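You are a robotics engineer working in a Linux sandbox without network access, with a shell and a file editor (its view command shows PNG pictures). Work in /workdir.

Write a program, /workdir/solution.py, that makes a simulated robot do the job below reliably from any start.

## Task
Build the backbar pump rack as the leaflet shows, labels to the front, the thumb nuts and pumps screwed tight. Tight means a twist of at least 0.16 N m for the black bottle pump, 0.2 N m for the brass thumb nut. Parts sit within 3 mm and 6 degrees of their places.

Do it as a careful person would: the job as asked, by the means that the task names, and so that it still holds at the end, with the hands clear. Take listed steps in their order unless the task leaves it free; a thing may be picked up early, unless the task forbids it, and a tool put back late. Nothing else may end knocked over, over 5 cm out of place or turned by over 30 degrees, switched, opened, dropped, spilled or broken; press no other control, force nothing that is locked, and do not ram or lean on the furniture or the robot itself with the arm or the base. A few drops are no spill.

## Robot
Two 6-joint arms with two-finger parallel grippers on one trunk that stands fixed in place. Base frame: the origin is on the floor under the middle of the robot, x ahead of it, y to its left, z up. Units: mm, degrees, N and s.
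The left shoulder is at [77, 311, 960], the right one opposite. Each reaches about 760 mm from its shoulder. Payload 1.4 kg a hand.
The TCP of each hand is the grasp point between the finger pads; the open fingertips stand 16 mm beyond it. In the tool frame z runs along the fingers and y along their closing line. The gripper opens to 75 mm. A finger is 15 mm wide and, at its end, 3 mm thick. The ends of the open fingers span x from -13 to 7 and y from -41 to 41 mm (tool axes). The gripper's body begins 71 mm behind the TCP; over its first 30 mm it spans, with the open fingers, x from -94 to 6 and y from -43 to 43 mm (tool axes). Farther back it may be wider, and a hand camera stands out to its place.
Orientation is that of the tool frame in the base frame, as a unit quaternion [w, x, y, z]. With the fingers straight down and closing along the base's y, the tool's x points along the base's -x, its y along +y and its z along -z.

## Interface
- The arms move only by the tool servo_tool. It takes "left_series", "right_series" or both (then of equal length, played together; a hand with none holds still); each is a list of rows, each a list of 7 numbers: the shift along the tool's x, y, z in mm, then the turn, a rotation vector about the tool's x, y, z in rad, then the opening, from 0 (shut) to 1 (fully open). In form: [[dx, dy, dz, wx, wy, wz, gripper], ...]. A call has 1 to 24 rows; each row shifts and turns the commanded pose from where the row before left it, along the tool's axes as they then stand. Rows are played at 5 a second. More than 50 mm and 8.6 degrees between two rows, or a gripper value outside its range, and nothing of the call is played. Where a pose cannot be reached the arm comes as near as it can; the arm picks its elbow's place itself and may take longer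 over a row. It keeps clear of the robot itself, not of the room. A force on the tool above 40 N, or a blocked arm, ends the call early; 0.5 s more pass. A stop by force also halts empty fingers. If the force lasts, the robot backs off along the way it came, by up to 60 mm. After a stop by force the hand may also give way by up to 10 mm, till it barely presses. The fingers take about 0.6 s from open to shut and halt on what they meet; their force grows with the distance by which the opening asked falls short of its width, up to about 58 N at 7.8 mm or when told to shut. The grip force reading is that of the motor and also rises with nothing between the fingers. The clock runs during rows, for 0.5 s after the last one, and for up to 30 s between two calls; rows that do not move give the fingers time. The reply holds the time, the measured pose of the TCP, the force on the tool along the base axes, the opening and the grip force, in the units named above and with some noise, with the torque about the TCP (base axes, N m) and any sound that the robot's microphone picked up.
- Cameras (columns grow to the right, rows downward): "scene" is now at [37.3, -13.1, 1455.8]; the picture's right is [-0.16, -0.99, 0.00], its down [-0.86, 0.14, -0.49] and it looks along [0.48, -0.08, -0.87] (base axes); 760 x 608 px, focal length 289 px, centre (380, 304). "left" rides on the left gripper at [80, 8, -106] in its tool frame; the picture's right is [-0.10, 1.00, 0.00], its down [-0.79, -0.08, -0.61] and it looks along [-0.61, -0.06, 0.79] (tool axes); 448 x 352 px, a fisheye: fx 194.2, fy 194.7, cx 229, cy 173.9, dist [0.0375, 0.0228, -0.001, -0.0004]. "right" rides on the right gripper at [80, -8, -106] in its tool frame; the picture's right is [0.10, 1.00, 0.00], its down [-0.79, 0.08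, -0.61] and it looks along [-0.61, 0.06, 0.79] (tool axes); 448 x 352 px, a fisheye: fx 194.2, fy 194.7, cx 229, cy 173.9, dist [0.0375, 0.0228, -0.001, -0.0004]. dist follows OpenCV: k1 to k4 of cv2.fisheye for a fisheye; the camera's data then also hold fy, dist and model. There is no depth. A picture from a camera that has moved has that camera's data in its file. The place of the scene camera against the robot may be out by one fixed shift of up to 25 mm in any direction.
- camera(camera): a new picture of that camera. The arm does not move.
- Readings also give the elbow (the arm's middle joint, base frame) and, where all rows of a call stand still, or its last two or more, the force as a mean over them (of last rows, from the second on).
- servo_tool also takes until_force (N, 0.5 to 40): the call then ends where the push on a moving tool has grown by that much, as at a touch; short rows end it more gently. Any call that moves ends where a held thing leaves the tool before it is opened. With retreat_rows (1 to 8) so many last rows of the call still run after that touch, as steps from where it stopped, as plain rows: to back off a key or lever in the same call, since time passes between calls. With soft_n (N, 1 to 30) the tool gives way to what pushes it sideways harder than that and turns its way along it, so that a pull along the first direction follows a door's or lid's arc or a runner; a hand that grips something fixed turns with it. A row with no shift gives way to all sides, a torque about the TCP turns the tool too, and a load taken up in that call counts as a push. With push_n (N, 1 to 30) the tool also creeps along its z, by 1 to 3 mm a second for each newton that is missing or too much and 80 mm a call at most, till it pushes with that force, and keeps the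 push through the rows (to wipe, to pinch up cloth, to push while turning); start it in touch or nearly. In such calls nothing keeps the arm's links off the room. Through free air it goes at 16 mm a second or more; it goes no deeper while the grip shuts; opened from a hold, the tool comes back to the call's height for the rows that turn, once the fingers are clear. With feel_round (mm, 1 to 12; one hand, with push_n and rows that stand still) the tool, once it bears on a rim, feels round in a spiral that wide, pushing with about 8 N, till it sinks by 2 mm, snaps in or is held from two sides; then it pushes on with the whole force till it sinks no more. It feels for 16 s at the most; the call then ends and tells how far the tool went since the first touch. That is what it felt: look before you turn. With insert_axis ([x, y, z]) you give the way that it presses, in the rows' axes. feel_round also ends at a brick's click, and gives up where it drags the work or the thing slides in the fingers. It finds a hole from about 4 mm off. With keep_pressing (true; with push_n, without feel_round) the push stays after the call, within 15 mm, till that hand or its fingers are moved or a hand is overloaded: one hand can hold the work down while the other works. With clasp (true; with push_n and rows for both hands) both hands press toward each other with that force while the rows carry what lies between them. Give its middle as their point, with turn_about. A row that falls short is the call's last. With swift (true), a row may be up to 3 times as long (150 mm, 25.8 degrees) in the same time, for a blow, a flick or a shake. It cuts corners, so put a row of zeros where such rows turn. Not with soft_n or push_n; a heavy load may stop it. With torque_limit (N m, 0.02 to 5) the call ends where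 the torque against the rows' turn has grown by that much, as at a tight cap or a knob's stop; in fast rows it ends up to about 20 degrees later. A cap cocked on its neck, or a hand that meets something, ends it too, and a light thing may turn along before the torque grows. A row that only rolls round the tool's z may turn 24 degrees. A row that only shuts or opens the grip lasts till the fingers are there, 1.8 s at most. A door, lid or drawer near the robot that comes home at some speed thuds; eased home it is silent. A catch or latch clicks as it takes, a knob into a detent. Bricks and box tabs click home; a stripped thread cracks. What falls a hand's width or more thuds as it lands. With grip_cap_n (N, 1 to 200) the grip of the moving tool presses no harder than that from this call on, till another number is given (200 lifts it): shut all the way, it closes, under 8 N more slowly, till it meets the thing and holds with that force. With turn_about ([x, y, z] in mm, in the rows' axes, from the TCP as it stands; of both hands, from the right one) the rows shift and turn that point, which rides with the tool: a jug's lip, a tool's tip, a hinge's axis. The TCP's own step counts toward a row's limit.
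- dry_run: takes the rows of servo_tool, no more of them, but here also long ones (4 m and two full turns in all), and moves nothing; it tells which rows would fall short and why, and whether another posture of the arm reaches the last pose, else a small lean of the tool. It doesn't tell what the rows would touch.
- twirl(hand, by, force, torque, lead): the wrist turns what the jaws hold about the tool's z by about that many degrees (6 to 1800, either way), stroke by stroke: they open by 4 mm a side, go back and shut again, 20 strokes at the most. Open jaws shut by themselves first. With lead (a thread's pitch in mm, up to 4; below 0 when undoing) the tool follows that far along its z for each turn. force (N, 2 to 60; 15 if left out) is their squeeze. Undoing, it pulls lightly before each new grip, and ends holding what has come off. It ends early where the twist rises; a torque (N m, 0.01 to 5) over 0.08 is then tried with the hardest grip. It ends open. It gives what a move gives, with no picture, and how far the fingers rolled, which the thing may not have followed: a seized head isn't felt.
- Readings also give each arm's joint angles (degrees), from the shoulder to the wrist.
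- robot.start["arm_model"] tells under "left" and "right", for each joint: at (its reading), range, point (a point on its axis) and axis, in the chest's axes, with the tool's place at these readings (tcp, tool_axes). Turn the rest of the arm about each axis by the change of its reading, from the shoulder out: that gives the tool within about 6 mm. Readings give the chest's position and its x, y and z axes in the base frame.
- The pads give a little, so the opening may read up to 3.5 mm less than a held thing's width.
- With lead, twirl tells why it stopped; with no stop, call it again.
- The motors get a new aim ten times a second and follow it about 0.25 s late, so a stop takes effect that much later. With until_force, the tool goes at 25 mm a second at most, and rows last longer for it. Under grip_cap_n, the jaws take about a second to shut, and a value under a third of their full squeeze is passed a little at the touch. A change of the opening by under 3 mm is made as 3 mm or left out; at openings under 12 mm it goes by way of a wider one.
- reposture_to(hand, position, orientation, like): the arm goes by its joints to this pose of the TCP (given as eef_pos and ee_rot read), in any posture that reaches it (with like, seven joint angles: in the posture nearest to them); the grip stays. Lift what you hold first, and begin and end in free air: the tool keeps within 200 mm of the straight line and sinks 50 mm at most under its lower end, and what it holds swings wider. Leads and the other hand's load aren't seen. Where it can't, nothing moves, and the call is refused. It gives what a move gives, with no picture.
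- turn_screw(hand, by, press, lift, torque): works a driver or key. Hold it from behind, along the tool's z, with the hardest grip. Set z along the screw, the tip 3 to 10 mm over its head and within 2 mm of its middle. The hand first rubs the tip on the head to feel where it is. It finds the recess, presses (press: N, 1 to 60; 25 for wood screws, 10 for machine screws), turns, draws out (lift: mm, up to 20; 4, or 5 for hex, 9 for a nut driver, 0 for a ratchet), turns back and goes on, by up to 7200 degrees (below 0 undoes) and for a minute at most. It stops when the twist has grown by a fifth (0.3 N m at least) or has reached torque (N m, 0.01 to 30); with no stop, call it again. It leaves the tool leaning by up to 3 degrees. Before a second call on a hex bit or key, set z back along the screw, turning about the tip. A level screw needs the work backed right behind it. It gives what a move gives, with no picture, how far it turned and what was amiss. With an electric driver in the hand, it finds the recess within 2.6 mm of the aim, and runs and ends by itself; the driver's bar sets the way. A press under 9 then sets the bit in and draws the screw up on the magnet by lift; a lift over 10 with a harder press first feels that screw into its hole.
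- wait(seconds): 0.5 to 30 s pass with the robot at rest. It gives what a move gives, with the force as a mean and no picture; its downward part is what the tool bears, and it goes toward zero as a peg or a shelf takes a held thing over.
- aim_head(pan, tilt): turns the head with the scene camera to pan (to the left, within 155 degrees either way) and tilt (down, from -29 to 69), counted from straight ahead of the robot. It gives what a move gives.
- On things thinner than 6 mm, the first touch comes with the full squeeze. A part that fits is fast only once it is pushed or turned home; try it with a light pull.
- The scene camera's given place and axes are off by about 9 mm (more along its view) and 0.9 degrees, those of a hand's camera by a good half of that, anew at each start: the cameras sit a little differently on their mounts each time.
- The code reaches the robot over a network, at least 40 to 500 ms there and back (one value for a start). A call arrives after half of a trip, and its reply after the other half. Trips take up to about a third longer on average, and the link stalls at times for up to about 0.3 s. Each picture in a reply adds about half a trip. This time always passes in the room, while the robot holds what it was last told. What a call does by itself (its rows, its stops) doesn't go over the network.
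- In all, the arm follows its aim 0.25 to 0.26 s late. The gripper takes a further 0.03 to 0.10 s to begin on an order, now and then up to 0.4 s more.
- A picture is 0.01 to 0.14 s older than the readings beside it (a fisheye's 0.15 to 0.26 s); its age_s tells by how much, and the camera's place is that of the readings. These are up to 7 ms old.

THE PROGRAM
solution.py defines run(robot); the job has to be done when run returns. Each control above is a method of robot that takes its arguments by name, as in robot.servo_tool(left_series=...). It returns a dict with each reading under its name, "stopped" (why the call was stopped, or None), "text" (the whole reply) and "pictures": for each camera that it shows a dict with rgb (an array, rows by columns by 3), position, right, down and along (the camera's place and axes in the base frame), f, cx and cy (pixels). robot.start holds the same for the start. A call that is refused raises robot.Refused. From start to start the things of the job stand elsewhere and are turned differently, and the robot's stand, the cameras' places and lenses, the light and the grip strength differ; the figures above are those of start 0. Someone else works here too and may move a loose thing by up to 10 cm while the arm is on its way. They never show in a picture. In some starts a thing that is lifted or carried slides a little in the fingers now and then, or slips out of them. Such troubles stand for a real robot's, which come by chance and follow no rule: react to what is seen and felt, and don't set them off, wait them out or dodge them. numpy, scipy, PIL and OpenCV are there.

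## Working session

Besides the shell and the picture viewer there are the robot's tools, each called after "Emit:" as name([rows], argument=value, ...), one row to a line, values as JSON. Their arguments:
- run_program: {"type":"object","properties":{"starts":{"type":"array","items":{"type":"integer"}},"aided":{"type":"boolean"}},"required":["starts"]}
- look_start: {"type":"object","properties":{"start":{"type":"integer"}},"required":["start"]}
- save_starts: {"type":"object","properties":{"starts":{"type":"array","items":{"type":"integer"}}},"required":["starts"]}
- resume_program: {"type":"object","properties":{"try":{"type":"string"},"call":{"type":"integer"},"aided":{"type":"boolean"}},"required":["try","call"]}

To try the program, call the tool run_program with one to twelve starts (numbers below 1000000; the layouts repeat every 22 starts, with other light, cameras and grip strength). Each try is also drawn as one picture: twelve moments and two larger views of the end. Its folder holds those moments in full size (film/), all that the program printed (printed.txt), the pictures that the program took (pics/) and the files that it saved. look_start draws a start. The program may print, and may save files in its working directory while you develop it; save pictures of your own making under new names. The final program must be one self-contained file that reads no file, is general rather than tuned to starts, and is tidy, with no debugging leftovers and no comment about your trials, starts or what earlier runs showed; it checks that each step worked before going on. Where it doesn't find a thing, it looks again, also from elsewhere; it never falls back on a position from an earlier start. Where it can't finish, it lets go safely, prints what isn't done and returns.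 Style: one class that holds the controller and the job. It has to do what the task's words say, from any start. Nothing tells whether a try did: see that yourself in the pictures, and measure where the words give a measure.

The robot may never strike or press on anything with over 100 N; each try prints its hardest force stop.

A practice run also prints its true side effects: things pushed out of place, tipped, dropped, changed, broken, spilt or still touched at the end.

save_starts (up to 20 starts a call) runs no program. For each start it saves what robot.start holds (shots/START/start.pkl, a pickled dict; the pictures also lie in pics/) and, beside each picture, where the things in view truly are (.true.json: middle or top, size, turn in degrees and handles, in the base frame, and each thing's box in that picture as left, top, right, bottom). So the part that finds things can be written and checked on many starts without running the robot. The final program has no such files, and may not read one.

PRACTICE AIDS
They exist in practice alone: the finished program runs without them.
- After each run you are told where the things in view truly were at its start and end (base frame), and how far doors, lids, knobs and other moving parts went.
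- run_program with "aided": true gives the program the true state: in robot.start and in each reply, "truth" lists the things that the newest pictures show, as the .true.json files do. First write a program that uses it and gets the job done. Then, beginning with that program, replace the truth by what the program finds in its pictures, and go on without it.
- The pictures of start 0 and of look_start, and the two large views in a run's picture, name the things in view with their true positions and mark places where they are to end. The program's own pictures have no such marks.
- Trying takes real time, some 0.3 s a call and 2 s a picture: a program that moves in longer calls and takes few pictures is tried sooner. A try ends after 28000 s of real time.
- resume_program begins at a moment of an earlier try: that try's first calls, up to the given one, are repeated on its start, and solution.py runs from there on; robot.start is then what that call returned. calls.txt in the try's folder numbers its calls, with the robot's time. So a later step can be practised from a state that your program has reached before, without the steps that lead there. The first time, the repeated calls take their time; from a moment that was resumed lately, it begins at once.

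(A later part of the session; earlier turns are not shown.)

```bash
cd /workdir; cat src/40_fitting.py src/42_fallen.py src/45_grips.py
```

```text
# ------------------------------------------------------------------ fitting shapes to pictures

BLOOM = 0.58  # pixels by which a bright face eats into a black one


def ramp(value, start, end):
    return np.clip((value - start) / (end - start), 0, 1)


def likeness(rgb, colour):
    """How well pixels go with a colour, from 0 to 1."""
    red, green, blue = np.moveaxis(np.log(rgb.astype(np.float32) + 6), -1, 0)
    warm, cool = red - green, blue - green
    if colour == "purple":
        return ramp(cool, -0.05, 0.25) * ramp(warm, 0.08, 0.22)
    if colour == "green":
        return ramp(warm, 0.0, -0.25) * ramp(cool, -0.1, -0.25)
    if colour == "orange":
        return ramp(warm - cool, 0.72, 1.0) * ramp(warm, 0.27, 0.35)
    if colour == "tan":
        return ramp(warm - cool, 0.4, 0.68)
    if colour == "brass":
        return np.maximum(ramp(cool + 1.5 * warm, -0.1, -0.3) * ramp(warm, -0.15, -0.05), 0.5 * ramp(green, 5.4, 5.5))
    if colour == "wood":
        return ramp(warm - cool, 0.25, 0.45)
    grey = ramp(np.hypot(warm, cool), 0.3, 0.17)
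    if colour == "black":
        return ramp(green, 4.9, 4.4) * np.maximum(grey, ramp(green, 4.1, 3.6))
    return grey * (ramp(green, 4.3, 4.9) if colour == "white" else ramp(green, 3.7, 4.2))


def hidden(points, eye, planes, own=False):
    """Whether solids lie between points and the eye; own solids don't hide what lies in them."""
    if not len(planes) or not len(points):
        return np.zeros(len(points), bool)
    flat = planes.reshape(-1, 4).astype(np.float32)
    outside = points.astype(np.float32) @ flat[:, :3].T - flat[:, 3]
    rate = unit(eye - points).astype(np.float32) @ flat[:, :3].T
    meet = (-outside / np.where(np.abs(rate) < 1e-6, 1e-6, rate)).reshape(len(points), *planes.shape[:2])
    entering = (rate <= -1e-6).reshape(meet.shape)
    enter, leave = np.where(entering, meet, -1e6).max(2), np.where(entering, 1e6, meet).min(2)
    distance = np.linalg.norm(eye - points, axis=1, keepdims=True)
    return np.any((enter < leave) & ((enter if own else leave) > 0.8) & (enter < distance) & (leave < distance), 1)


def contour(part, view, blockers):
    """The part's edges that the view should show: points, pixels, outward pixel normals, pixels per mm."""
    samples, eye = part.shape.samples, view.pose[:3, 3]
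    direction, face, other = (samples[:, i:i + 3] @ part.pose[:3, :3].T for i in (3, 6, 9))
    axis, radius = apply(part.pose, samples[:, :3]), samples[:, 12]
    out = unit(np.cross(direction, eye - axis))
    out *= np.where(np.sum(out * (face * (radius[:, None] >= 0) + other), 1, keepdims=True) < 0, -1, 1)
    facing = [np.sum(f * unit(eye - axis - radius[:, None] * f), 1) for f in (face, other)]
    shows = np.select([radius > 0, radius < 0], [facing[0] * facing[1] <= 0, facing[0] > 0.25], np.maximum(*facing) > 0.05)
    slope = np.clip(radius / np.linalg.norm(np.cross(direction, eye - axis), axis=1), 0, 0.9)[:, None]
    toward = unit(eye - axis - direction * np.sum(direction * (eye - axis), 1, keepdims=True))
    points = axis + radius[:, None] * (out * np.sqrt(1 - slope ** 2) + toward * slope)
    pixels = view.project(points)
    index = np.flatnonzero(shows & view.inside(pixels))
    index = index[~hidden(points[index], eye, part.planes(-0.3), own=True)]
    others = [b.planes(-0.3) for b in blockers if b is not part] + [view.blind]
    index = index[~hidden(points[index], eye, np.concatenate(others))]
    points, pixels = points[index], pixels[index]
    motion = np.stack([view.project(points + 0.05 * e) - pixels for e in np.eye(3)], -1) / 0.05
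    along = np.einsum("nij,nj->ni", motion, direction[index])
    normal = unit(along[:, ::-1] * [1, -1])
    gain = np.einsum("ni,nij->nj", normal, motion)
    sign = np.where(np.sum(gain * out[index], 1, keepdims=True) < 0, -1, 1)
    return index, points, pixels, normal * sign, gain * sign


def edge_strength(view, pixels, normal, reach, colour):
    """How much of an edge there is at half-pixel steps across each sample."""
    steps = np.arange(-2 * reach - 4, 2 * reach + 5)[None, :, None] / 2
    across = (pixels[:, None] + steps * normal[:, None]).astype(np.float32)
    along = (normal[:, None, ::-1] * [1, -1]).astype(np.float32)
    rgb = view.rgb.astype(np.float32)
    profile = sum(cv2.remap(rgb, across + k * along, None, cv2.INTER_CUBIC, borderMode=cv2.BORDER_REPLICATE)
                  for k in (-1.1, 0, 1.1)).clip(0) / 3
    slope = 2 * np.sqrt(np.mean(ndimage.gaussian_filter1d(profile, 1.1, axis=1, order=1) ** 2, 2))[:, 4:-4]
    peak = np.ones(slope.shape, bool)
    peak[:, [0, -1]] = False
    peak[:, 1:-1] = (slope[:, 1:-1] >= slope[:, :-2]) & (slope[:, 1:-1] > slope[:, 2:])
    before, after = np.roll(slope, 1, 1), np.roll(slope, -1, 1)
    place = steps[:, 4:-4, 0] + 0.25 * (before - after) / np.minimum(before + after - 2 * slope, -1e-6)
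    light = profile.mean(2) + 1
    place += BLOOM * (light[:, 7:-1] - light[:, 1:-7]) / (light[:, 7:-1] + light[:, 1:-7])
    gate = likeness(profile, "tan" if colour == "orange" else colour) if colour else np.ones(light.shape)
    gate = (0.15 + 0.85 * np.maximum(gate[:, 1:-7], gate[:, 2:-6])) * view.inside(across[:, 4:-4])
    return np.where(peak, place, 0), peak * gate * slope ** 2 / (slope ** 2 + 7 ** 2) * (slope > 2.5)


def fit(loose, parts, views, blockers=(), rounds=3):
    """Moves what is loose till the parts' edges lie on those in the views.

    loose lists groups as (parts or views, the frame they move in, spread of that twist).
    Gives for each part the share and the number of its samples that were found, and the twists' doubt.
    """
    spread = np.concatenate([group[2] for group in loose]) + 1e-4
    state, random = np.zeros(len(spread)), np.random.default_rng(0)
    for stage in range(rounds):
        sights = [(part, view, *contour(part, view, list(parts) + list(blockers))) for part in parts for view in views]
        sights = [s for s in sights if len(s[2])]
        if not sights:
            return np.zeros(len(parts)), np.zeros(len(parts)), spread
        slope = np.concatenate([np.hstack([
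            (any(part is m for m in members) - any(view is m for m in members))
            * np.c_[gain @ frame[:3, :3], np.radians(np.cross(points - frame[:3, 3], gain)) @ frame[:3, :3]]
            for members, frame, _ in loose]) for part, view, _, points, _, _, gain in sights])
        width = np.percentile(np.linalg.norm(slope * spread, axis=1), 80) if stage == 0 else 0
        reach = int(np.clip(2.5 * width + 3, 3 if stage > 1 else 5, 40))
        place, strength = map(np.concatenate, zip(*[
            edge_strength(view, pixels, normal, reach, part.shape.colour) for part, view, _, _, pixels, normal, _ in sights]))
        step = search(slope, strength, spread, width, random) if width > 0.8 else np.zeros(len(spread))
        for blur in (1.2, 1.0, 0.8, 0.6, 0.5, 0.5):
            miss = place - (slope @ step)[:, None]
            belief = strength * np.exp(-0.5 * (miss / blur) ** 2)
            best = belief.argmax(1)[:, None]
            weight, miss = (np.take_along_axis(a, best, 1)[:, 0] for a in (belief, miss))
            normal = slope.T @ (weight[:, None] * slope) + np.diag(spread ** -2)
            step += np.linalg.solve(normal, slope.T @ (weight * miss) - (state + step) / spread ** 2)
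        state += step
        for (members, frame, _), twist in zip(loose, step.reshape(-1, 6)):
            for member in members:
                member.pose = frame @ from_twist(twist) @ inverse(frame) @ member.pose
    owner = np.concatenate([np.full(len(s[2]), [p is s[0] for p in parts].index(True)) for s in sights])
    found = np.bincount(owner, (strength * (np.abs(place - (slope @ step)[:, None]) < 0.9)).max(1), len(parts))
    return found / np.maximum(np.bincount(owner, minlength=len(parts)), 1), found, np.sqrt(np.diag(np.linalg.inv(normal)))


def search(slope, strength, spread, width, random):
    """The step that puts most samples on edges, by drawing ever closer round the best so far."""
    rows = random.permutation(len(slope))[:400]
    slope, strength, middle = slope[rows], strength[rows], strength.shape[1] // 2
    steps, scale = random.normal(size=(1500, len(spread))) * spread, 1.0
    while True:
        blur = max(0.7, 0.3 * width * scale)
        table = strength.copy()
        for k in range(1, int(5 * blur)):
            near = strength[:, k:], strength[:, :-k]
            for into, source in zip((table[:, :-k], table[:, k:]), near):
                np.maximum(into, source * np.exp(-0.125 * (k / blur) ** 2), out=into)
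        table[:, [0, -1]] = table.mean(1, keepdims=True)
        column = np.clip(np.rint(2 * steps @ slope.T).astype(int) + middle, 0, 2 * middle)
        score = table[np.arange(len(rows)), column].sum(1) - np.sum((steps / spread) ** 2, 1) * len(rows) / 400
        best = steps[np.argsort(-score)[:25]]
        if width * scale < 0.5:
            return best[0]
        scale *= 0.55
        steps = np.r_[best, np.repeat(best, 24, 0) + random.normal(size=(600, len(spread))) * spread * scale * 0.5]


@functools.cache
def template(shape):
    """Points within a shape, and points in a band round it, by which to know it from above."""
    if shape is SHAPES["rack"]:
        along, across = np.linspace(-128, 128, 14), np.linspace(-68, 68, 7)
        return grid(across, along, 8), np.r_[grid(across, (-146, 146), 8), grid((-88, 110), along, 8)]
    if shape is SHAPES["leaflet"]:
        tip, heights = turn(1, LEAFLET_LEAN), (30, 90, 150, 280)
        return (apply(tip, grid(0, np.linspace(-198, 198, 9), heights)),
                apply(tip, np.r_[grid(0, (-224, 224), heights), grid(0, np.linspace(-198, 198, 6), 325)]))
    random = np.random.default_rng(0)
    bounds = shape.bounds[shape.bounds[:, 1, 2] > 1]
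    low, high = bounds[:, 0].min(0), bounds[:, 1].max(0)
    flat = high[2] < 30
    points = random.uniform(low - [10, 10, 0], high + [10, 10, 0], (6000, 3))
    points[:, 2] = min(high[2], 12) - 1 if flat else np.clip(np.round(points[:, 2] / 15) * 15, 15, high[2] - 4)
    outside = (points @ shape.solids[..., :3].transpose(0, 2, 1) - shape.solids[:, None, :, 3]).max(2).min(0)
    within = np.all((points[:, :2] > low[:2]) & (points[:, :2] < high[:2]), 1)
    return points[within if flat else outside < 0][:80], points[~within & (outside > 3)][:80]


def guesses(views, shape, height, known, middle, reach, yaws, count=4, cell=4):
    """The likeliest upright poses of a shape at a height, by its colour in what the known parts leave of the views."""
    inner, outer = (points + height * Z for points in template(shape))
    margin = int(np.linalg.norm(np.r_[inner, outer][:, :2], axis=1).max() / cell) + 2
    size = (2 * np.asarray(reach) / cell).astype(int) + 1
    xs, ys = (middle[i] - reach[i] + cell * np.arange(-margin, size[i] + margin) for i in (0, 1))
    masks = [(likeness(view.rgb, shape.colour), view.open_sight(known)) for view in views]

    @functools.cache
    def level(z):
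        cells = np.stack(np.broadcast_arrays(xs[:, None], ys, z), -1).astype(np.float32)
        total, weights = 0.01, 0.1
        for view, (like, clear) in zip(views, masks):
            pixels = view.project(cells).astype(np.float32)
            weight = cv2.remap(clear, pixels, None, cv2.INTER_NEAREST) * 1e5 / np.sum((cells - view.pose[:3, 3]) ** 2, -1)
            total, weights = total + weight * cv2.remap(like, pixels, None, cv2.INTER_LINEAR), weights + weight
        return (total / weights).astype(np.float32)

    def mean_at(points):
        cells = np.rint(points[:, :2] / cell).astype(int) + margin
        return sum(level(round(z))[i:i + size[0], j:j + size[1]] for (i, j), z in zip(cells, points[:, 2])) / len(points)

    score = np.array([mean_at(apply(turn(2, yaw), inner)) - mean_at(apply(turn(2, yaw), outer)) for yaw in yaws])
    found, apart = [], int(24 / cell)
    for _ in range(count):
        k, i, j = np.unravel_index(score.argmax(), score.shape)
        found.append((score[k, i, j], flat_pose(xs[i + margin], ys[j + margin], height, yaws[k])))
        score[:, max(i - apart, 0):i + apart + 1, max(j - apart, 0):j + apart + 1] = -1
    return found



# ------------------------------------------------------------------ finding parts that lie anyhow

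class Field:
    """Values in the cells of a box."""

    def __init__(self, low, high, cell, value=0.0):
        self.low, self.cell = np.asarray(low, float), cell
        self.points = np.stack(np.meshgrid(*map(np.arange, low, high, [cell] * 3), indexing="ij"), -1).astype(np.float32)
        self.values = np.full(self.points.shape[:3], value, np.float32)

    def index(self, points):
        return np.rint((points - self.low) / self.cell).astype(int).clip(0, np.subtract(self.values.shape, 1))

    def at(self, points):
        return self.values[tuple(np.moveaxis(self.index(points), -1, 0))]


def room_field(parts, low, high, enough=12.0):
    """How far each cell of a box is from the parts, or at the most."""
    field = Field(low, high, 4, enough)
    for part in parts:
        for wire, planes in zip(part.shape.wires, part.planes()):
            corners = apply(part.pose, wire)
            box = tuple(map(slice, field.index(corners.min(0) - enough), field.index(corners.max(0) + enough) + 1))
            field.values[box] = np.minimum(field.values[box], (field.points[box] @ planes[:, :3].T - planes[:, 3]).max(-1))
    return field


def depth_map(view, planes):
    """How far each pixel's ray goes before it meets a solid."""
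    height, width = view.rgb.shape[:2]
    pixels = np.stack(np.meshgrid(np.arange(2, width, 4), np.arange(2, height, 4)), -1)
    rays, depth = view.bearings(pixels) @ view.pose[:3, :3].T, np.full(pixels.shape[:2], 2000.0)
    for solid in planes:
        rate = rays @ solid[:, :3].T + 1e-9
        meet = (solid[:, 3] - solid[:, :3] @ view.pose[:3, 3]) / rate
        enter, leave = np.where(rate < 0, meet, 0).max(-1), np.where(rate > 0, meet, 2000).min(-1)
        depth = np.where(enter < leave, np.minimum(depth, enter), depth)
    return cv2.resize(depth.astype(np.float32), (width, height), interpolation=cv2.INTER_NEAREST)


def colour_mask(rgb, colour):
    """The likeness of pixels to a colour; on bottles and tags the print counts as that colour."""
    like = likeness(rgb, colour).astype(np.float32)
    if colour in COLOURS:
        within = np.zeros_like(like)
        for outline in cv2.findContours((like > 0.5).astype(np.uint8), cv2.RETR_EXTERNAL, cv2.CHAIN_APPROX_SIMPLE)[0]:
            cv2.fillConvexPoly(within, cv2.convexHull(outline), 1)
        like = np.maximum(like, within * cv2.dilate(likeness(rgb, "white").astype(np.float32), np.ones((3, 3))))
    return like


def colour_field(views, colour, known, low, high, cell):
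    """How well each cell of a box goes with a colour, in those views in which known parts don't hide or mimic it."""
    field, planes = Field(low, high, cell), np.concatenate([part.planes() for part in known])
    alike = [part for part in known if part.shape.colour == colour or {colour, part.shape.colour} == {"grey", "white"}]
    points, total, weights = field.points.reshape(len(field.points), -1, 3), 0.2, 0.6
    for view in views:
        pixels, distance = view.project(points).astype(np.float32), np.linalg.norm(points - view.pose[:3, 3], axis=-1)
        sight = cv2.remap(view.open_sight(alike) * depth_map(view, planes), pixels, None, cv2.INTER_NEAREST)
        seen = (distance < sight) & (points[..., 2] > 0)
        total, weights = total + seen * cv2.remap(colour_mask(view.rgb, colour), pixels, None, cv2.INTER_LINEAR), weights + seen
    field.values[:] = (total / weights).reshape(field.values.shape) ** 2
    return field


@functools.cache
def shell(shape):
    """Points within a shape, but not in its trim, and points in a layer round it."""
    own = shape.bounds[:, 1, 2] > (1 if shape.trim else -np.inf)
    solids, low, high = shape.solids[own], shape.bounds[own, 0].min(0), shape.bounds[own, 1].max(0)
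    points = np.random.default_rng(0).uniform(low - 10, high + 10, (8000, 3))
    outside = (points @ solids[..., :3].transpose(0, 2, 1) - solids[:, None, :, 3]).max(2).min(0)
    beyond = np.any((points < low) | (points > high), 1) | (shape is not SHAPES["pan"])
    return points[outside < 0][:100], points[beyond & (outside > 3) & (outside < 10)][:140]


def contrast(shape, fields, poses):
    """How much more of its colours there is within a shape than round it, at each pose; it can't float or sink in."""
    def layer(shape):
        inner, outer = (fields[shape.colour].at(apply(poses, points)).mean(-1) for points in shell(shape))
        return inner - outer

    gap = fields["room"].at(apply(poses, shell(shape)[0])).min(-1)
    return layer(shape) + (0.6 * layer(shape.trim) if shape.trim else 0) - 0.02 * (np.abs(gap - 2) - 5).clip(0)


def random_turns(random, count, spread):
    turns = np.tile(np.eye(4), (count, 1, 1))
    turns[:, :3, :3] = Rotation.from_rotvec(random.normal(size=(count, 3)) * spread, degrees=True).as_matrix()
    return turns


def likely_poses(shape, fields, rests, each):
    """So many poses for each way of resting, or of leaning near it, at which a shape stands out by its colours."""
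    random, field, inner = np.random.default_rng(0), fields[shape.colour], shell(shape)[0]
    odds = (field.values - ndimage.uniform_filter(field.values, int(80 / field.cell))).clip(0).ravel().astype(float) ** 4 + 1e-12
    size, found = np.ptp(shape.skin, axis=0).max(), []
    for rest in rests:
        poses = turn(2, random.uniform(0, 360, 8000)) @ random_turns(random, 8000, 12) @ rest
        anchors = field.points.reshape(-1, 3)[random.choice(len(odds), 8000, p=odds / odds.sum())]
        poses[:, :3, 3] += anchors - np.einsum("nij,nj->ni", poses[:, :3], np.c_[random.choice(inner, 8000), np.ones(8000)])
        for pose in poses[np.argsort(-contrast(shape, fields, poses))[:each]]:
            for scale in np.geomspace(1, 0.15, 10):
                middle = shift(*apply(pose, inner.mean(0)))
                moves = shift(*random.normal(size=(3, 200)) * 5 * scale) @ random_turns(random, 200, (5 + 400 / size) * scale)
                trials = np.r_[[pose], middle @ moves @ inverse(middle) @ pose]
                scores = contrast(shape, fields, trials)
                pose = trials[scores.argmax()]
            found.append((scores.max(), pose))
    return sorted(found, key=lambda pair: -pair[0])


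def print_shown(part, views, blockers):
    """By how much the print on a part's front is paler than its ground; None where no view shows it."""
    printed, plain = (apply(part.pose, points) for points in part.shape.printed)
    planes, paleness = np.concatenate([p.planes() for p in blockers]), []
    for view in views:
        if unit(view.pose[:3, 3] - printed.mean(0)) @ part.pose[:3, 0] < -0.3:
            covers = np.r_[planes, view.blind]
            shown = [view.project(p[~hidden(p, view.pose[:3, 3], covers, own=True) & view.inside(view.project(p))]) for p in (printed, plain)]
            if min(map(len, shown)) > len(printed) / 2:
                levels = [np.log(view.rgb[tuple(np.rint(pixels).astype(int).T[::-1])].min(1) + 10.0).mean() for pixels in shown]
                paleness.append((levels[0] - levels[1], np.linalg.norm(view.pose[:3, 3] - printed.mean(0)) ** -3))
    return np.average([p for p, _ in paleness], weights=[w for _, w in paleness]) if paleness else None


SIX_WAYS = np.r_[turn(1, np.array([0, 90, 180, 270])), turn(0, np.array([90, 270]))]
# ------------------------------------------------------------------ how parts are handled

PAD = np.array([0, 0, 8.0])  # the middle of the fingers' pads; a tilted finger ends about 10 lower
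TILTS, ROUND = np.r_[-25, np.arange(15, 86, 5.0)], np.arange(-180, 180, 7.5)


# A point of a part for the middle of the pads, the azimuths of the tool, the part's width there, how much
# wider the fingers open, a penalty, and by how much the whole hand leans about the part's y.
Hold = collections.namedtuple("Hold", "point azimuths width play penalty lean", defaults=(0, 0))


class Handling:
    """The grips for a kind of part, and the heights by which it is taken and put.

    lift takes the part clear of where it lies, depth is the way from the mouth of its place to its seat, and
    slack its room in that mouth. over is the height of what else it passes above the mouth, tail how far it
    reaches below its origin, fall how far above its seat it may be let go, and aside how far it has to be
    drawn back for the camera to see past it. short is by how much it is aimed short of its place, and
    slide how far it may slide in the fingers. A part with a thread has a torque, a pitch and so many turns.
    """

    def __init__(self, holds, lift, depth, slack, force, tilt=42, past=0.0, stands=True, over=0.0, tail=0.0,
                 fall=4.0, aside=0.0, short=0.4, slide=7.0, torque=None, pitch=0, turns=0):
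        self.lift, self.depth, self.slack, self.force, self.stands = lift, depth, slack, force, stands
        self.over, self.tail, self.fall, self.aside, self.short, self.slide = over, tail, fall, aside, short, slide
        self.torque, self.pitch, self.turns = torque, pitch, turns
        rows = np.array([(*hold.point, azimuth, angle, *hold[2:]) for hold in holds for azimuth in hold.azimuths for angle in TILTS])
        x, y, z, azimuths, tilts, self.widths, plays, penalties, leans = rows.T
        self.grips = shift(x, y, z) @ turn(1, leans) @ turn(2, azimuths) @ shift(past) @ pointing(0, tilts) @ shift(*-PAD)
        self.openings, self.penalties = self.widths + plays, penalties + ((tilts - tilt) / 17) ** 2


ALONG = (-90, 90)
HANDLING = {
    "bottle": Handling([Hold((0, 0, 112), ROUND, 23, 22), Hold((0, 0, 112), ROUND, 23, 9, 6)],
                       30, BLOCK_TOP - BASE_TOP, 1.5, 45, past=4, fall=8),
    "keeper": Handling([Hold((0, y, 7.2 - abs(lean) / 7), ALONG, 40, 12, abs(y) / 25 + abs(lean) / 10, lean)
                        for y in (-108, -36, 0, 36, 108) for lean in (-15, -8, 0, 8, 15)],
                       25, STUD_TOP - POST_TOP, 1.1, 50, tilt=35, stands=False,
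                       over=BASE_TOP + NECK_TOP - STUD_TOP, fall=7, aside=65),
    "nut": Handling([Hold((0, 0, 12.5), ROUND, 25.5, 16)], 25, STUD_TOP - POST_TOP - PLATE, 1.0, 50,
                    short=1.1, slide=3.5, torque=0.32, pitch=1, turns=6.3),
    "pump": Handling([Hold((0, 0, 13.2), ROUND, 32, 16)], TUBE + 12, NECK_TOP - COLLAR_SEAT, 1.2, 45,
                     stands=False, tail=TUBE, short=0.7, torque=0.27, pitch=3, turns=3),
    "pan": Handling([Hold((0, side * 98.5, 14.7), (0, 180), 2.5, 9, 3) for side in (-1, 1)]
                    + [Hold((side * 23.2, y, 14.7), ALONG, 2.5, 9, abs(y) / 40) for side in (-1, 1) for y in (-60, -30, 0, 30, 60)]
                    + [Hold((0, y, 14.7), ALONG, 49, 9, abs(y) / 40 - 2) for y in (-70, -40, 0, 40, 70)], 25, 9, 1.7, 40, fall=3),
    "grate": Handling([Hold((0, 0, 22.5), ROUND, 12.4, 16)], 25, 13.6, 1.7, 40),
    "tag": Handling([Hold((0, 0, 27), (0,), 50, 12), Hold((0, 0, 27), ALONG, 5, 12, 5)], 25, RAIL_TOP - BASE_TOP, 0.8, 25, stands=False),
}


def kind_of(name):
    return next(kind for kind in HANDLING if kind in name)


FIRST_TWIST = 45.0  # by which a thread is started
STEP = 7.5  # between the grips round a part
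RAISED = shift(z=8)  # open fingers go round a part this much higher, over its neighbours
JITTER = (0.25, 0.25, 0.25, 0.05, 0.05, 0.05)  # how far one picture's camera may be from where it is reckoned
PLAY = (0.3, 0.3, 0.1, 0.05, 0.05, 0.15)  # how far a part may have shifted in the rack since the last picture
Plan = collections.namedtuple("Plan", "name hand grip width opening goal worth")


def copy_of(part):
    return Part(part.name, part.shape, part.pose)


def landing_spots(how):
    """Where to try a part, ahead of and beside the middle of its place, the likeliest first.

    The camera judges distance worst, and a part that is pressed on a rim slides ahead by itself.
    """
    spots = grid(1.3 * np.arange(-3, 4), 1.0 * np.arange(-2, 3)) * max(how.slack, 1)
    spots = spots[np.argsort(np.linalg.norm(spots / [1.7, 1], axis=1) + 0.01 * spots[:, 0])]
    return np.r_[spots[:1], spots[:5], spots[:19]] - [how.short, 0]


def nozzle_zone(tool):
    """The angles from straight ahead between which a pump's nozzle is in the way of a closing finger."""
    return 1.37 * (180 - lean_of(tool)) - 14, 150


def first_grip(tools, pump):
    """The first of some tool poses, but for the last, at which the fingers close clear of a pump's nozzle."""
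    ahead, (low, high) = (inverse(pump) @ tools[:-1])[:, :3, 2], nozzle_zone(tools[0])
    angle = np.abs(np.degrees(np.arctan2(ahead[:, 1], -ahead[:, 0])))
    return np.minimum(angle - low, high - angle).clip(0).argmin()


def assembly_steps():
    """For each step of the leaflet: the like parts that will do, the part that takes one, and its seats on that."""
    either_way, any_way = turn(2, np.array([0, 180])), turn(2, np.arange(0, 360, 30))
    row = list(zip(COLOURS, (PITCH, 0, -PITCH)))
    rolled = np.concatenate([shift(POCKET_X, 0, POST_TOP + roll / 4) @ turn(1, -roll) @ either_way for roll in (0, 6)])
    return [*(([f"{colour} bottle"], "rack", shift(POCKET_X, y, BASE_TOP) @ either_way) for colour, y in row),
            (["keeper"], "rack", rolled),
            *((["nut 1", "nut 2"], "rack", shift(POCKET_X, y, POST_TOP + PLATE) @ any_way) for y in (POST_Y, -POST_Y)),
            *((["pump 1", "pump 2", "pump 3"], f"{COLOURS[i]} bottle", shift(z=COLLAR_SEAT)[None]) for i in (2, 1, 0)),
            (["pan"], "rack", shift(PAN_X, 0, BASE_TOP) @ either_way),
            (["grate"], "pan", shift(z=2) @ either_way),
            *(([f"{colour} tag"], "rack", shift(SLOT_X, y, BASE_TOP)[None]) for colour, y in row)]
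```

```bash
cd /workdir; cat src/50_control.py
```

```text
# ------------------------------------------------------------------ the robot

TABLE_HEIGHT = 740.0
PARKED = np.array([-60.0, 0, 88, 80, 90, 0])
WRIST_TINT = np.array([1.035, 1, 0.937])
# Where each hand takes its first pictures: bearing from the rack's, distance, height, azimuth, tilt, roll.
TOUR = ((45, 250, 270, -15, 5, 0), (38, 370, 270, -50, 35, 20), (28, 460, 280, -50, 50, -15),
        (12, 445, 300, 10, 55, 25), (5, 340, 270, 35, 20, -20), (-14, 330, 260, 35, 10, 25),
        (-7, 490, 270, 55, 45, 0), (6, 510, 250, 0, 35, -25), (20, 330, 330, -20, 40, 0))


class Trouble(Exception):
    """A step that did not work; it may be tried again."""


class Stopped(Trouble):
    """A move that the robot has ended early."""


class Friction:
    """Learns by how much an arm's joints trail their commands, and which way each last moved."""

    def __init__(self):
        self.edges, self.heading = FRICTION.copy(), np.zeros(6)

    def lead(self, side):
        """The command's lead for joints on the verge of going back (side -1) or forth (1), or in between."""
        return self.edges[0] + (side + 1) / 2 * (self.edges[1] - self.edges[0])

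    def side(self, trailing):
        return np.clip(2 * (trailing - self.edges[0]) / np.maximum(self.edges[1] - self.edges[0], 0.2) - 1, -1, 1)

    def learn(self, trailing, moving):
        miss = np.clip(trailing - self.lead(self.heading), -0.6, 0.6) * moving
        self.edges = self.edges + miss * (0.2 + np.outer([-0.1, 0.1], self.heading))
        middle = (self.edges - FRICTION).mean(0)
        self.edges = FRICTION + middle.clip(-1.1, 1.1) + (self.edges - FRICTION - middle).clip(-0.35, 0.35)

    def centre(self):
        """Forgets most of what was learnt of an error in the command."""
        self.edges = self.edges - 0.7 * (self.edges - FRICTION).mean(0)


class RackBuilder:
    """Poses are in the rack's frame, with z = 0 on the table, once the survey has found the rack."""

    def __init__(self, robot):
        self.robot, self.reply = robot, robot.start
        self.aim = {hand: self.read_pose(hand) for hand in SIDE}
        self.opening = dict.fromkeys(SIDE, OPEN)
        self.base = {hand: shift(z=-TABLE_HEIGHT) for hand in SIDE}
        self.zeros = {hand: np.zeros(6) for hand in SIDE}
        self.mount = {hand: inverse(self.aim[hand]) @ View(robot.start["pictures"][hand]).pose for hand in SIDE}
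        self.friction, self.balance = {hand: Friction() for hand in SIDE}, dict.fromkeys(SIDE, 1.0)
        self.parts, self.held, self.built = {}, dict.fromkeys(SIDE), ["rack"]
        self.tried, self.vacated, self.lost = [], [], set()

    # -------------------------------------------------------------- where the hands are

    def read_pose(self, hand):
        pose = shift(*self.reply[f"{hand}_eef_pos"])
        pose[:3, :3] = Rotation.from_quat(self.reply[f"{hand}_ee_rot"], scalar_first=True).as_matrix()
        return pose

    def gap(self, hand):
        return self.reply[f"{hand}_opening"]

    def read_joints(self, hand):
        """The joint angles that agree best with the readings of both the joints and the pose."""
        joints, read = np.delete(self.reply[f"{hand}_joint angles"], 2), self.read_pose(hand)
        pose = forward(hand, joints)
        slope, miss = jacobian(hand, joints, pose[:3, 3]), np.r_[read[:3, 3] - pose[:3, 3], to_twist(read @ inverse(pose))[3:]]
        return joints + np.linalg.solve(slope.T @ slope + np.eye(6), slope.T @ miss)

    def trailing(self, hand):
        return solve_arm(hand, self.aim[hand])[0] - self.read_joints(hand)

    def link_angles(self, hand):
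        """Joint readings with bending and backlash added, but without the errors of the joints' zeros."""
        joints = self.read_joints(hand)
        return joints + sag(hand, joints) - BACKLASH * self.friction[hand].heading

    def joints(self, hand):
        return self.link_angles(hand) + self.zeros[hand]

    def tool(self, hand, joints=None):
        return self.base[hand] @ forward(hand, self.joints(hand) if joints is None else joints)

    def reach(self, hand, poses):
        """Joint angles for poses of the tool, and how much the arm has to spare there."""
        joints, spare = solve_arm(hand, inverse(self.base[hand]) @ poses)
        read = joints - self.zeros[hand]
        return joints, np.minimum(spare, 2 * np.minimum(read - JOINT_MIN, JOINT_MAX - read).min(-1))

    def look(self, hand):
        view = View(self.robot.camera(camera=hand)["pictures"][hand], hand)
        view.joints, view.opening, view.mount = self.link_angles(hand), self.gap(hand), self.mount[hand]
        view.pose = self.tool(hand) @ view.mount
        view.tint(self.balance[hand])
        return view

    # -------------------------------------------------------------- moving

    def play(self, hand, aims, openings=None, **options):
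        """Sends commanded poses, one a row, with the opening in mm for each; tells whether all were within reach."""
        openings = np.broadcast_to(self.opening[hand] if openings is None else openings, len(aims))
        rows, stretch, reached = [], 3 if options.get("swift") else 1, True
        for aim, opening in zip(aims, openings):
            for pose in between(self.aim[hand], aim, 48 * stretch, 8.3 * stretch):
                twist = to_twist(inverse(self.aim[hand]) @ pose)
                twist *= np.abs(twist * [1, 1, 1, 10, 10, 10]).max() > 0.08  # only a row of zeros waits for the fingers
                step, spin = twist[:3].round(1), np.radians(twist[3:]).round(4)  # as fine as the robot takes them
                rows.append([*step.tolist(), *spin.tolist(), float(np.clip(opening / OPEN, 0, 1))])
                self.aim[hand] = self.aim[hand] @ from_twist(np.r_[step, np.degrees(spin)])
        for i in range(0, len(rows), 24):
            try:
                self.reply = self.robot.servo_tool(**{f"{hand}_series": rows[i:i + 24]}, **options)
            except self.robot.Refused as refusal:
                self.resync(hand)
                raise Trouble(f"a move of the {hand} arm was refused: {refusal}") from None
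            self.opening[hand] = OPEN * rows[i:i + 24][-1][6]
            reached &= "out of reach" not in self.reply["text"]
            if self.reply["stopped"]:
                reason = self.reply["stopped"]
                self.resync(hand)
                raise Stopped(f"the {hand} arm {reason}")
        if not reached:
            self.resync(hand)
        return reached

    def drive(self, hand, path, free=True, **options):
        """Takes the joints along a path of true angles, each led by its friction; free says that nothing is touched.

        A joint that is to stand still gets a command in the middle of its friction, which holds it best.
        """
        friction, read = self.friction[hand], self.read_joints(hand)
        steps = np.diff(np.r_[[self.joints(hand)], path], axis=0)
        side = friction.side(self.trailing(hand)) * steps.any(0)
        heading, run, commands = friction.heading, np.zeros(6), []
        for joints, step in zip(path, steps):
            side, heading = (np.clip(state + step / 0.12, -1, 1) for state in (side, heading))
            run = np.clip(run + step / 0.3, -1, 1)
            commands.append(joints - self.zeros[hand] - sag(hand, joints) + BACKLASH * heading + friction.lead(side))
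        free &= self.play(hand, forward(hand, np.clip(commands, JOINT_MIN - 1, JOINT_MAX + 1)), **options)
        for _ in range(3):
            if free and np.abs(self.trailing(hand)).max() > 2:  # the arm may still be on its way
                self.play(hand, [self.aim[hand]] * 2)
        moving, moved = (np.abs(run) > 0.9) & (run * side > 0.8), self.read_joints(hand) - read
        friction.heading = np.where(moving, np.sign(run), np.clip(friction.heading + moved / BACKLASH, -1, 1))
        self.note_drive(hand, path, run, side, free)
        if free and np.abs(self.trailing(hand)).max() > 3.5:
            lag = to_twist(inverse(self.read_pose(hand)) @ self.aim[hand])
            self.resync(hand)
            if np.linalg.norm(lag[:3]) > 14 or np.linalg.norm(lag[3:]) > 3.5:
                raise Trouble(f"something holds the {hand} arm up")
        elif free and np.abs(self.trailing(hand)).max() < 2:
            friction.learn(self.trailing(hand), moving | ~steps.any(0) & (np.abs(moved) > 0.3))

    def note_drive(self, *a):
        pass

    def follow(self, hand, poses, **options):
        joints, spare = self.reach(hand, np.asarray(poses))
        if spare.min() < -5:
            raise Trouble(f"the {hand} arm can't reach that far")
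        self.drive(hand, joints, **options)

    def resync(self, hand):
        """Makes the commands known again; what ends one arm's move also sets the other's command to where it is."""
        for arm in sorted(SIDE, key=lambda arm: arm == hand):
            self.friction[arm].centre()
            for lead in (self.friction[arm].lead(0) * (arm == hand), 0):
                pose = self.aim[arm] = forward(arm, np.clip(self.read_joints(arm) + lead, JOINT_MIN, JOINT_MAX))
                quaternion = Rotation.from_matrix(pose[:3, :3]).as_quat(scalar_first=True)
                with contextlib.suppress(self.robot.Refused):
                    self.reply = self.robot.reposture_to(hand=arm, position=pose[:3, 3].tolist(), orientation=quaternion.tolist())
                    break

    def glide(self, hand, goal, step=12, **options):
        self.follow(hand, between(self.tool(hand), goal, step, 6), **options)

    def swing(self, hand, joints):
        """Goes by the joints, through air that is known to be free."""
        start = self.joints(hand)
        count = int(np.abs(joints - start).max() / 4.5) + 2
        self.drive(hand, np.linspace(start, joints, count)[1:])

    def slopes(self, hand, spot):
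        """The shift of a spot (tool frame) and the turn of the tool, per degree of each joint."""
        joints = self.joints(hand)
        return np.kron(np.eye(2), self.base[hand][:3, :3]) @ jacobian(hand, joints, apply(forward(hand, joints), spot))

    def nudge(self, hand, steps):
        """Moves single joints by small steps, each with a run-up from above or from the side that it last came from."""
        way = np.where([1, 0, 0, 0, 1, 1] * (self.friction[hand].heading < 0), -1, 1)
        start = way * np.minimum(way * steps - RUN_UP, 0) * (steps != 0)
        self.drive(hand, self.joints(hand) + start + np.outer([0, 0, 0.4, 0.7, 0.88, 1], steps - start))

    def settle(self, hand, goal, spot, enough, hover=0.0, length=0.0):
        """Trims joints till a spot (tool frame) is where the goal pose has it; gives the miss that is left.

        With hover the spot stays that high, at the place from which a dip takes it there.
        length is that of a part whose ends have to be in place too.
        """
        usual = np.array([1, 1, 0.7, 0.12, 0.12, 0.08]) + np.radians(length) * np.array([0, 0, 0, 0.1, 0, 0.5])
        for trial in range(9):
            slope, tool = self.slopes(hand, spot), self.tool(hand)
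            miss = np.r_[apply(goal, spot) - apply(tool, spot), to_twist(goal @ inverse(tool))[3:]]
            rise, height = slope[2], -miss[2]
            if hover:
                slope, miss = slope - np.outer(slope[:, 1], rise / rise[1]), miss + slope[:, 1] * height / rise[1]
            weights = np.maximum(usual, np.linalg.norm(miss[3:]) > 2.8)
            error = np.linalg.norm(weights * miss)
            steps = best_steps(weights[:, None] * slope, weights * miss) * (error > enough * (1 + trial / 8))
            if hover and not -5.5 < height + rise @ steps - hover < 7:
                steps[1] = (hover - height - rise @ steps) / rise[1]
            self.say("  settle", trial, height, miss, steps)
            if trial == 8 or not steps.any():
                return error
            self.nudge(hand, steps)

    def dip(self, hand, spot, depth):
        """Lowers a spot (tool frame) by the shoulder joint alone, or lifts it."""
        shares = np.linspace(0, 1, int(max(depth / 2.5, -depth / 5)) + 2)[1:]
        step = np.eye(6)[1] * -depth / self.slopes(hand, spot)[2, 1]
        self.drive(hand, self.joints(hand) + np.outer(shares, step), free=depth < 0)

    def set_opening(self, hand, opening, **options):
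        self.play(hand, [self.aim[hand]], opening, **options)

    # -------------------------------------------------------------- keeping clear

    def obstacles(self, hand, without=()):
        other = next(h for h in SIDE if h != hand)
        away = list(without) + [self.held[hand] and self.held[hand].name]
        return ([part for name, part in self.parts.items() if name not in away]
                + [Part("other hand", gripper_shape(round(self.gap(other)), 20), self.tool(other))])

    def riding(self, hand, opening=None):
        """The gripper and what it holds, in the tool's frame."""
        opening = max(self.gap(hand), self.opening[hand]) if opening is None else opening
        return [Part("gripper", gripper_shape(round(opening), 4), np.eye(4))] + [p for p in [self.held[hand]] if p]

    def arm_gap(self, hand, joints, obstacles):
        """The gap between the obstacles and the forearm with the link that follows it."""
        elbow, knee, wrist = (apply(self.base[hand], frame[:3, 3]) for frame in links(hand, joints)[2:5])
        points = np.r_[np.linspace(elbow, knee, 6)[2:], np.linspace(knee, wrist, 3)[1:]]
        return depth_in(points, np.concatenate([p.planes() for p in obstacles])) - 42

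    def detours(self, hand, pose):
        """Joint angles for the pose and for poses above it, drawn back toward the shoulder."""
        back = unit((apply(self.base[hand], shoulder(hand)) - pose[:3, 3]) * [1, 1, 0])
        found = [self.reach(hand, pose)[0]]
        for lift, pull in ((30, 0), (70, 0), (120, 0), (170, 0), (30, 50), (80, 60), (140, 60), (200, 70), (150, 140), (260, 150)):
            joints, spare = self.reach(hand, shift(*(lift * Z + pull * back)) @ pose @ turn(1, np.array([0, -8, -16])))
            found += list(joints[spare > 3][:1])
        return found

    def travel(self, hand, goal):
        """Takes the hand to a pose by the shortest way found that keeps clear of everything."""
        moving, obstacles, start = self.riding(hand), self.obstacles(hand), self.tool(hand)
        ends = np.array([start, goal])
        room = clearance(moving, ends, obstacles)
        stops = self.detours(hand, start), self.detours(hand, goal)

        def length(a, b):
            return np.abs(b - a) @ [9, 8, 7, 3.5, 3, 2] / 1.8

        @functools.cache
        def leg(a, b):
            a, b = stops[a[0]][a[1]], stops[b[0]][b[1]]
            path = np.linspace(a, b, int(length(a, b) / 9) + 2)[1:]
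            poses = self.tool(hand, path)
            apart = np.linalg.norm(poses[:, None, :3, 3] - ends[:, :3, 3], axis=2)
            gaps = clearance(moving, poses, obstacles)
            return path, gaps, np.min(gaps - np.minimum(18, np.min(room - 1.5 + 0.25 * apart, 1)))

        routes = sorted(itertools.product(range(len(stops[0])), range(len(stops[1]))), key=lambda r: sum(
            map(length, (stops[0][0], stops[0][r[0]], stops[1][r[1]]), (stops[0][r[0]], stops[1][r[1]], stops[1][0]))))
        best, margin = None, -12
        for i, j in routes:
            legs = [((0, 0), (0, i)), ((1, j), (1, 0)), ((0, i), (1, j))]
            if all(leg(*pair)[2] > margin for pair in legs):
                best, margin = [leg(*legs[k]) for k in (0, 2, 1)], min(leg(*pair)[2] for pair in legs)
                if margin >= 0:
                    break
        if best is None or min(b[1].min() for b in best) < min(1, room.min() - 2):
            raise Trouble(f"no free way for the {hand} hand")
        path, gaps = (np.concatenate([b[k] for b in best]) for k in (0, 1))
        path, gaps = np.r_[[stops[0][0]], path], np.r_[room[0], gaps]
        strides = np.r_[0, np.maximum(length(path[:-1], path[1:]), 1e-3)]
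        covered = np.cumsum(strides)
        speed = np.minimum(np.clip(1.6 * ndimage.minimum_filter1d(gaps, 3), 10, 40), 10 + np.minimum(covered, covered[-1] - covered))
        clock = np.cumsum(strides / speed)
        ticks = np.linspace(0, clock[-1], int(clock[-1]) + 2)[1:]
        self.drive(hand, np.transpose([np.interp(ticks, clock, column) for column in path.T]))

    def park(self, hand):
        self.travel(hand, self.tool(hand, PARKED))

    # -------------------------------------------------------------- calibration

    def camera_pose(self, hand, link_angles, errors):
        seat = shift(*shoulder(hand)) @ from_twist(errors[12:]) @ shift(*-shoulder(hand))
        return self.base[hand] @ seat @ forward(hand, link_angles + errors[:6]) @ self.mount[hand] @ from_twist(errors[6:12])

    def find_mount(self, hand, views):
        """Seats the camera on its gripper by the outline of the fingers, and balances its colours by the wrist."""
        steady = copy.copy(views[0])
        steady.rgb = np.percentile([view.rgb for view in views], 60, axis=0).astype(np.uint8)
        wrist = steady.rgb[-27:-7, 200:260].mean((0, 1)) + 6
        self.balance[hand] = np.clip(wrist[1] * WRIST_TINT / wrist, 0.85, 1.18)
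        for view in views + [steady]:
            view.tint(self.balance[hand])
        steady.pose, steady.mount = self.mount[hand], None
        fingers = Part("fingers", finger_outline(), np.eye(4))
        share = fit([([steady], shift(*steady.pose[:3, 3]), [5, 4, 5, 0.4, 0.4, 0.4])], [fingers], [steady])[0]
        if share[0] < 0.35:
            raise Trouble(f"the {hand} camera doesn't see its fingers")
        self.mount[hand] = steady.pose
        for view in views:
            view.pose, view.mount = self.tool(hand, view.joints) @ steady.pose, steady.pose

    def calibrate(self, views):
        """Finds the errors of the joints' zeros and of the seats from features that the pictures share."""
        features = [find_features(view, ndimage.binary_erosion(view.open_sight(), iterations=3)) for view in views]
        matches = {(i, j): match_features(features[i][1], features[j][1])
                   for i, j in itertools.combinations(range(len(views)), 2)
                   if views[i].pose[:3, 2] @ views[j].pose[:3, 2] > 0.5}
        count, own = len(views), {"left": slice(0, 18), "right": slice(18, 36)}
        spread = np.r_[ERROR_SPREAD, ERROR_SPREAD, np.tile([0.3, 0.3, 0.3, 0.06, 0.06, 0.06], count)]
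        state = np.zeros(len(spread))
        for tolerance in (0.12, 0.05, 0.015, 0.006):
            points, *sightings = landmarks(views, [f[0] for f in features], matches, tolerance)
            if len(points) < 100:
                raise Trouble("the hand cameras see too little to calibrate the arms")
            for _ in range(6):
                slope = np.c_[np.zeros((6 * count, 36)), np.eye(6 * count)]
                for i, view in enumerate(views):
                    first, *nudged = (self.camera_pose(view.hand, view.joints, state[own[view.hand]] + nudge)
                                      for nudge in np.r_[np.zeros((1, 18)), 0.01 * np.eye(18)])
                    slope[6 * i:6 * i + 6, own[view.hand]] = np.transpose([to_twist(inverse(first) @ p) for p in nudged]) / 0.01
                normal, pull, follow, self.error = reduce_bundle(views, points, *sightings)
                step = np.linalg.solve(slope.T @ normal @ slope + np.diag(spread ** -2), slope.T @ pull - state / spread ** 2)
                state, points = state + step, follow(slope @ step)
                for view, twist in zip(views, state[36:].reshape(-1, 6)):
                    view.pose = self.camera_pose(view.hand, view.joints, state[own[view.hand]]) @ from_twist(twist)
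        for hand in SIDE:
            errors = state[own[hand]]
            self.base[hand] = self.base[hand] @ shift(*shoulder(hand)) @ from_twist(errors[12:]) @ shift(*-shoulder(hand))
            self.zeros[hand], self.mount[hand] = errors[:6], self.mount[hand] @ from_twist(errors[6:12])
        self.state, self.points = state, len(points)

    def take_tour(self, hand, aside=0.0):
        """Pictures of the table from high above it, in many postures; aside turns the whole tour inward."""
        middle = apply(self.base[hand], shoulder(hand)) * [1, 1, 0]
        toward, side, views = np.degrees(np.arctan2(-middle[1], -middle[0])), SIDE[hand], []
        for bearing, distance, height, azimuth, tilt, roll in TOUR:
            pose = shift(*middle) @ turn(2, toward + side * (bearing - aside)) @ shift(distance, 0, height)
            self.swing(hand, self.reach(hand, pose @ pointing(side * azimuth, tilt) @ turn(2, roll))[0])
            views.append(self.look(hand))
        self.swing(hand, PARKED)
        return views
```

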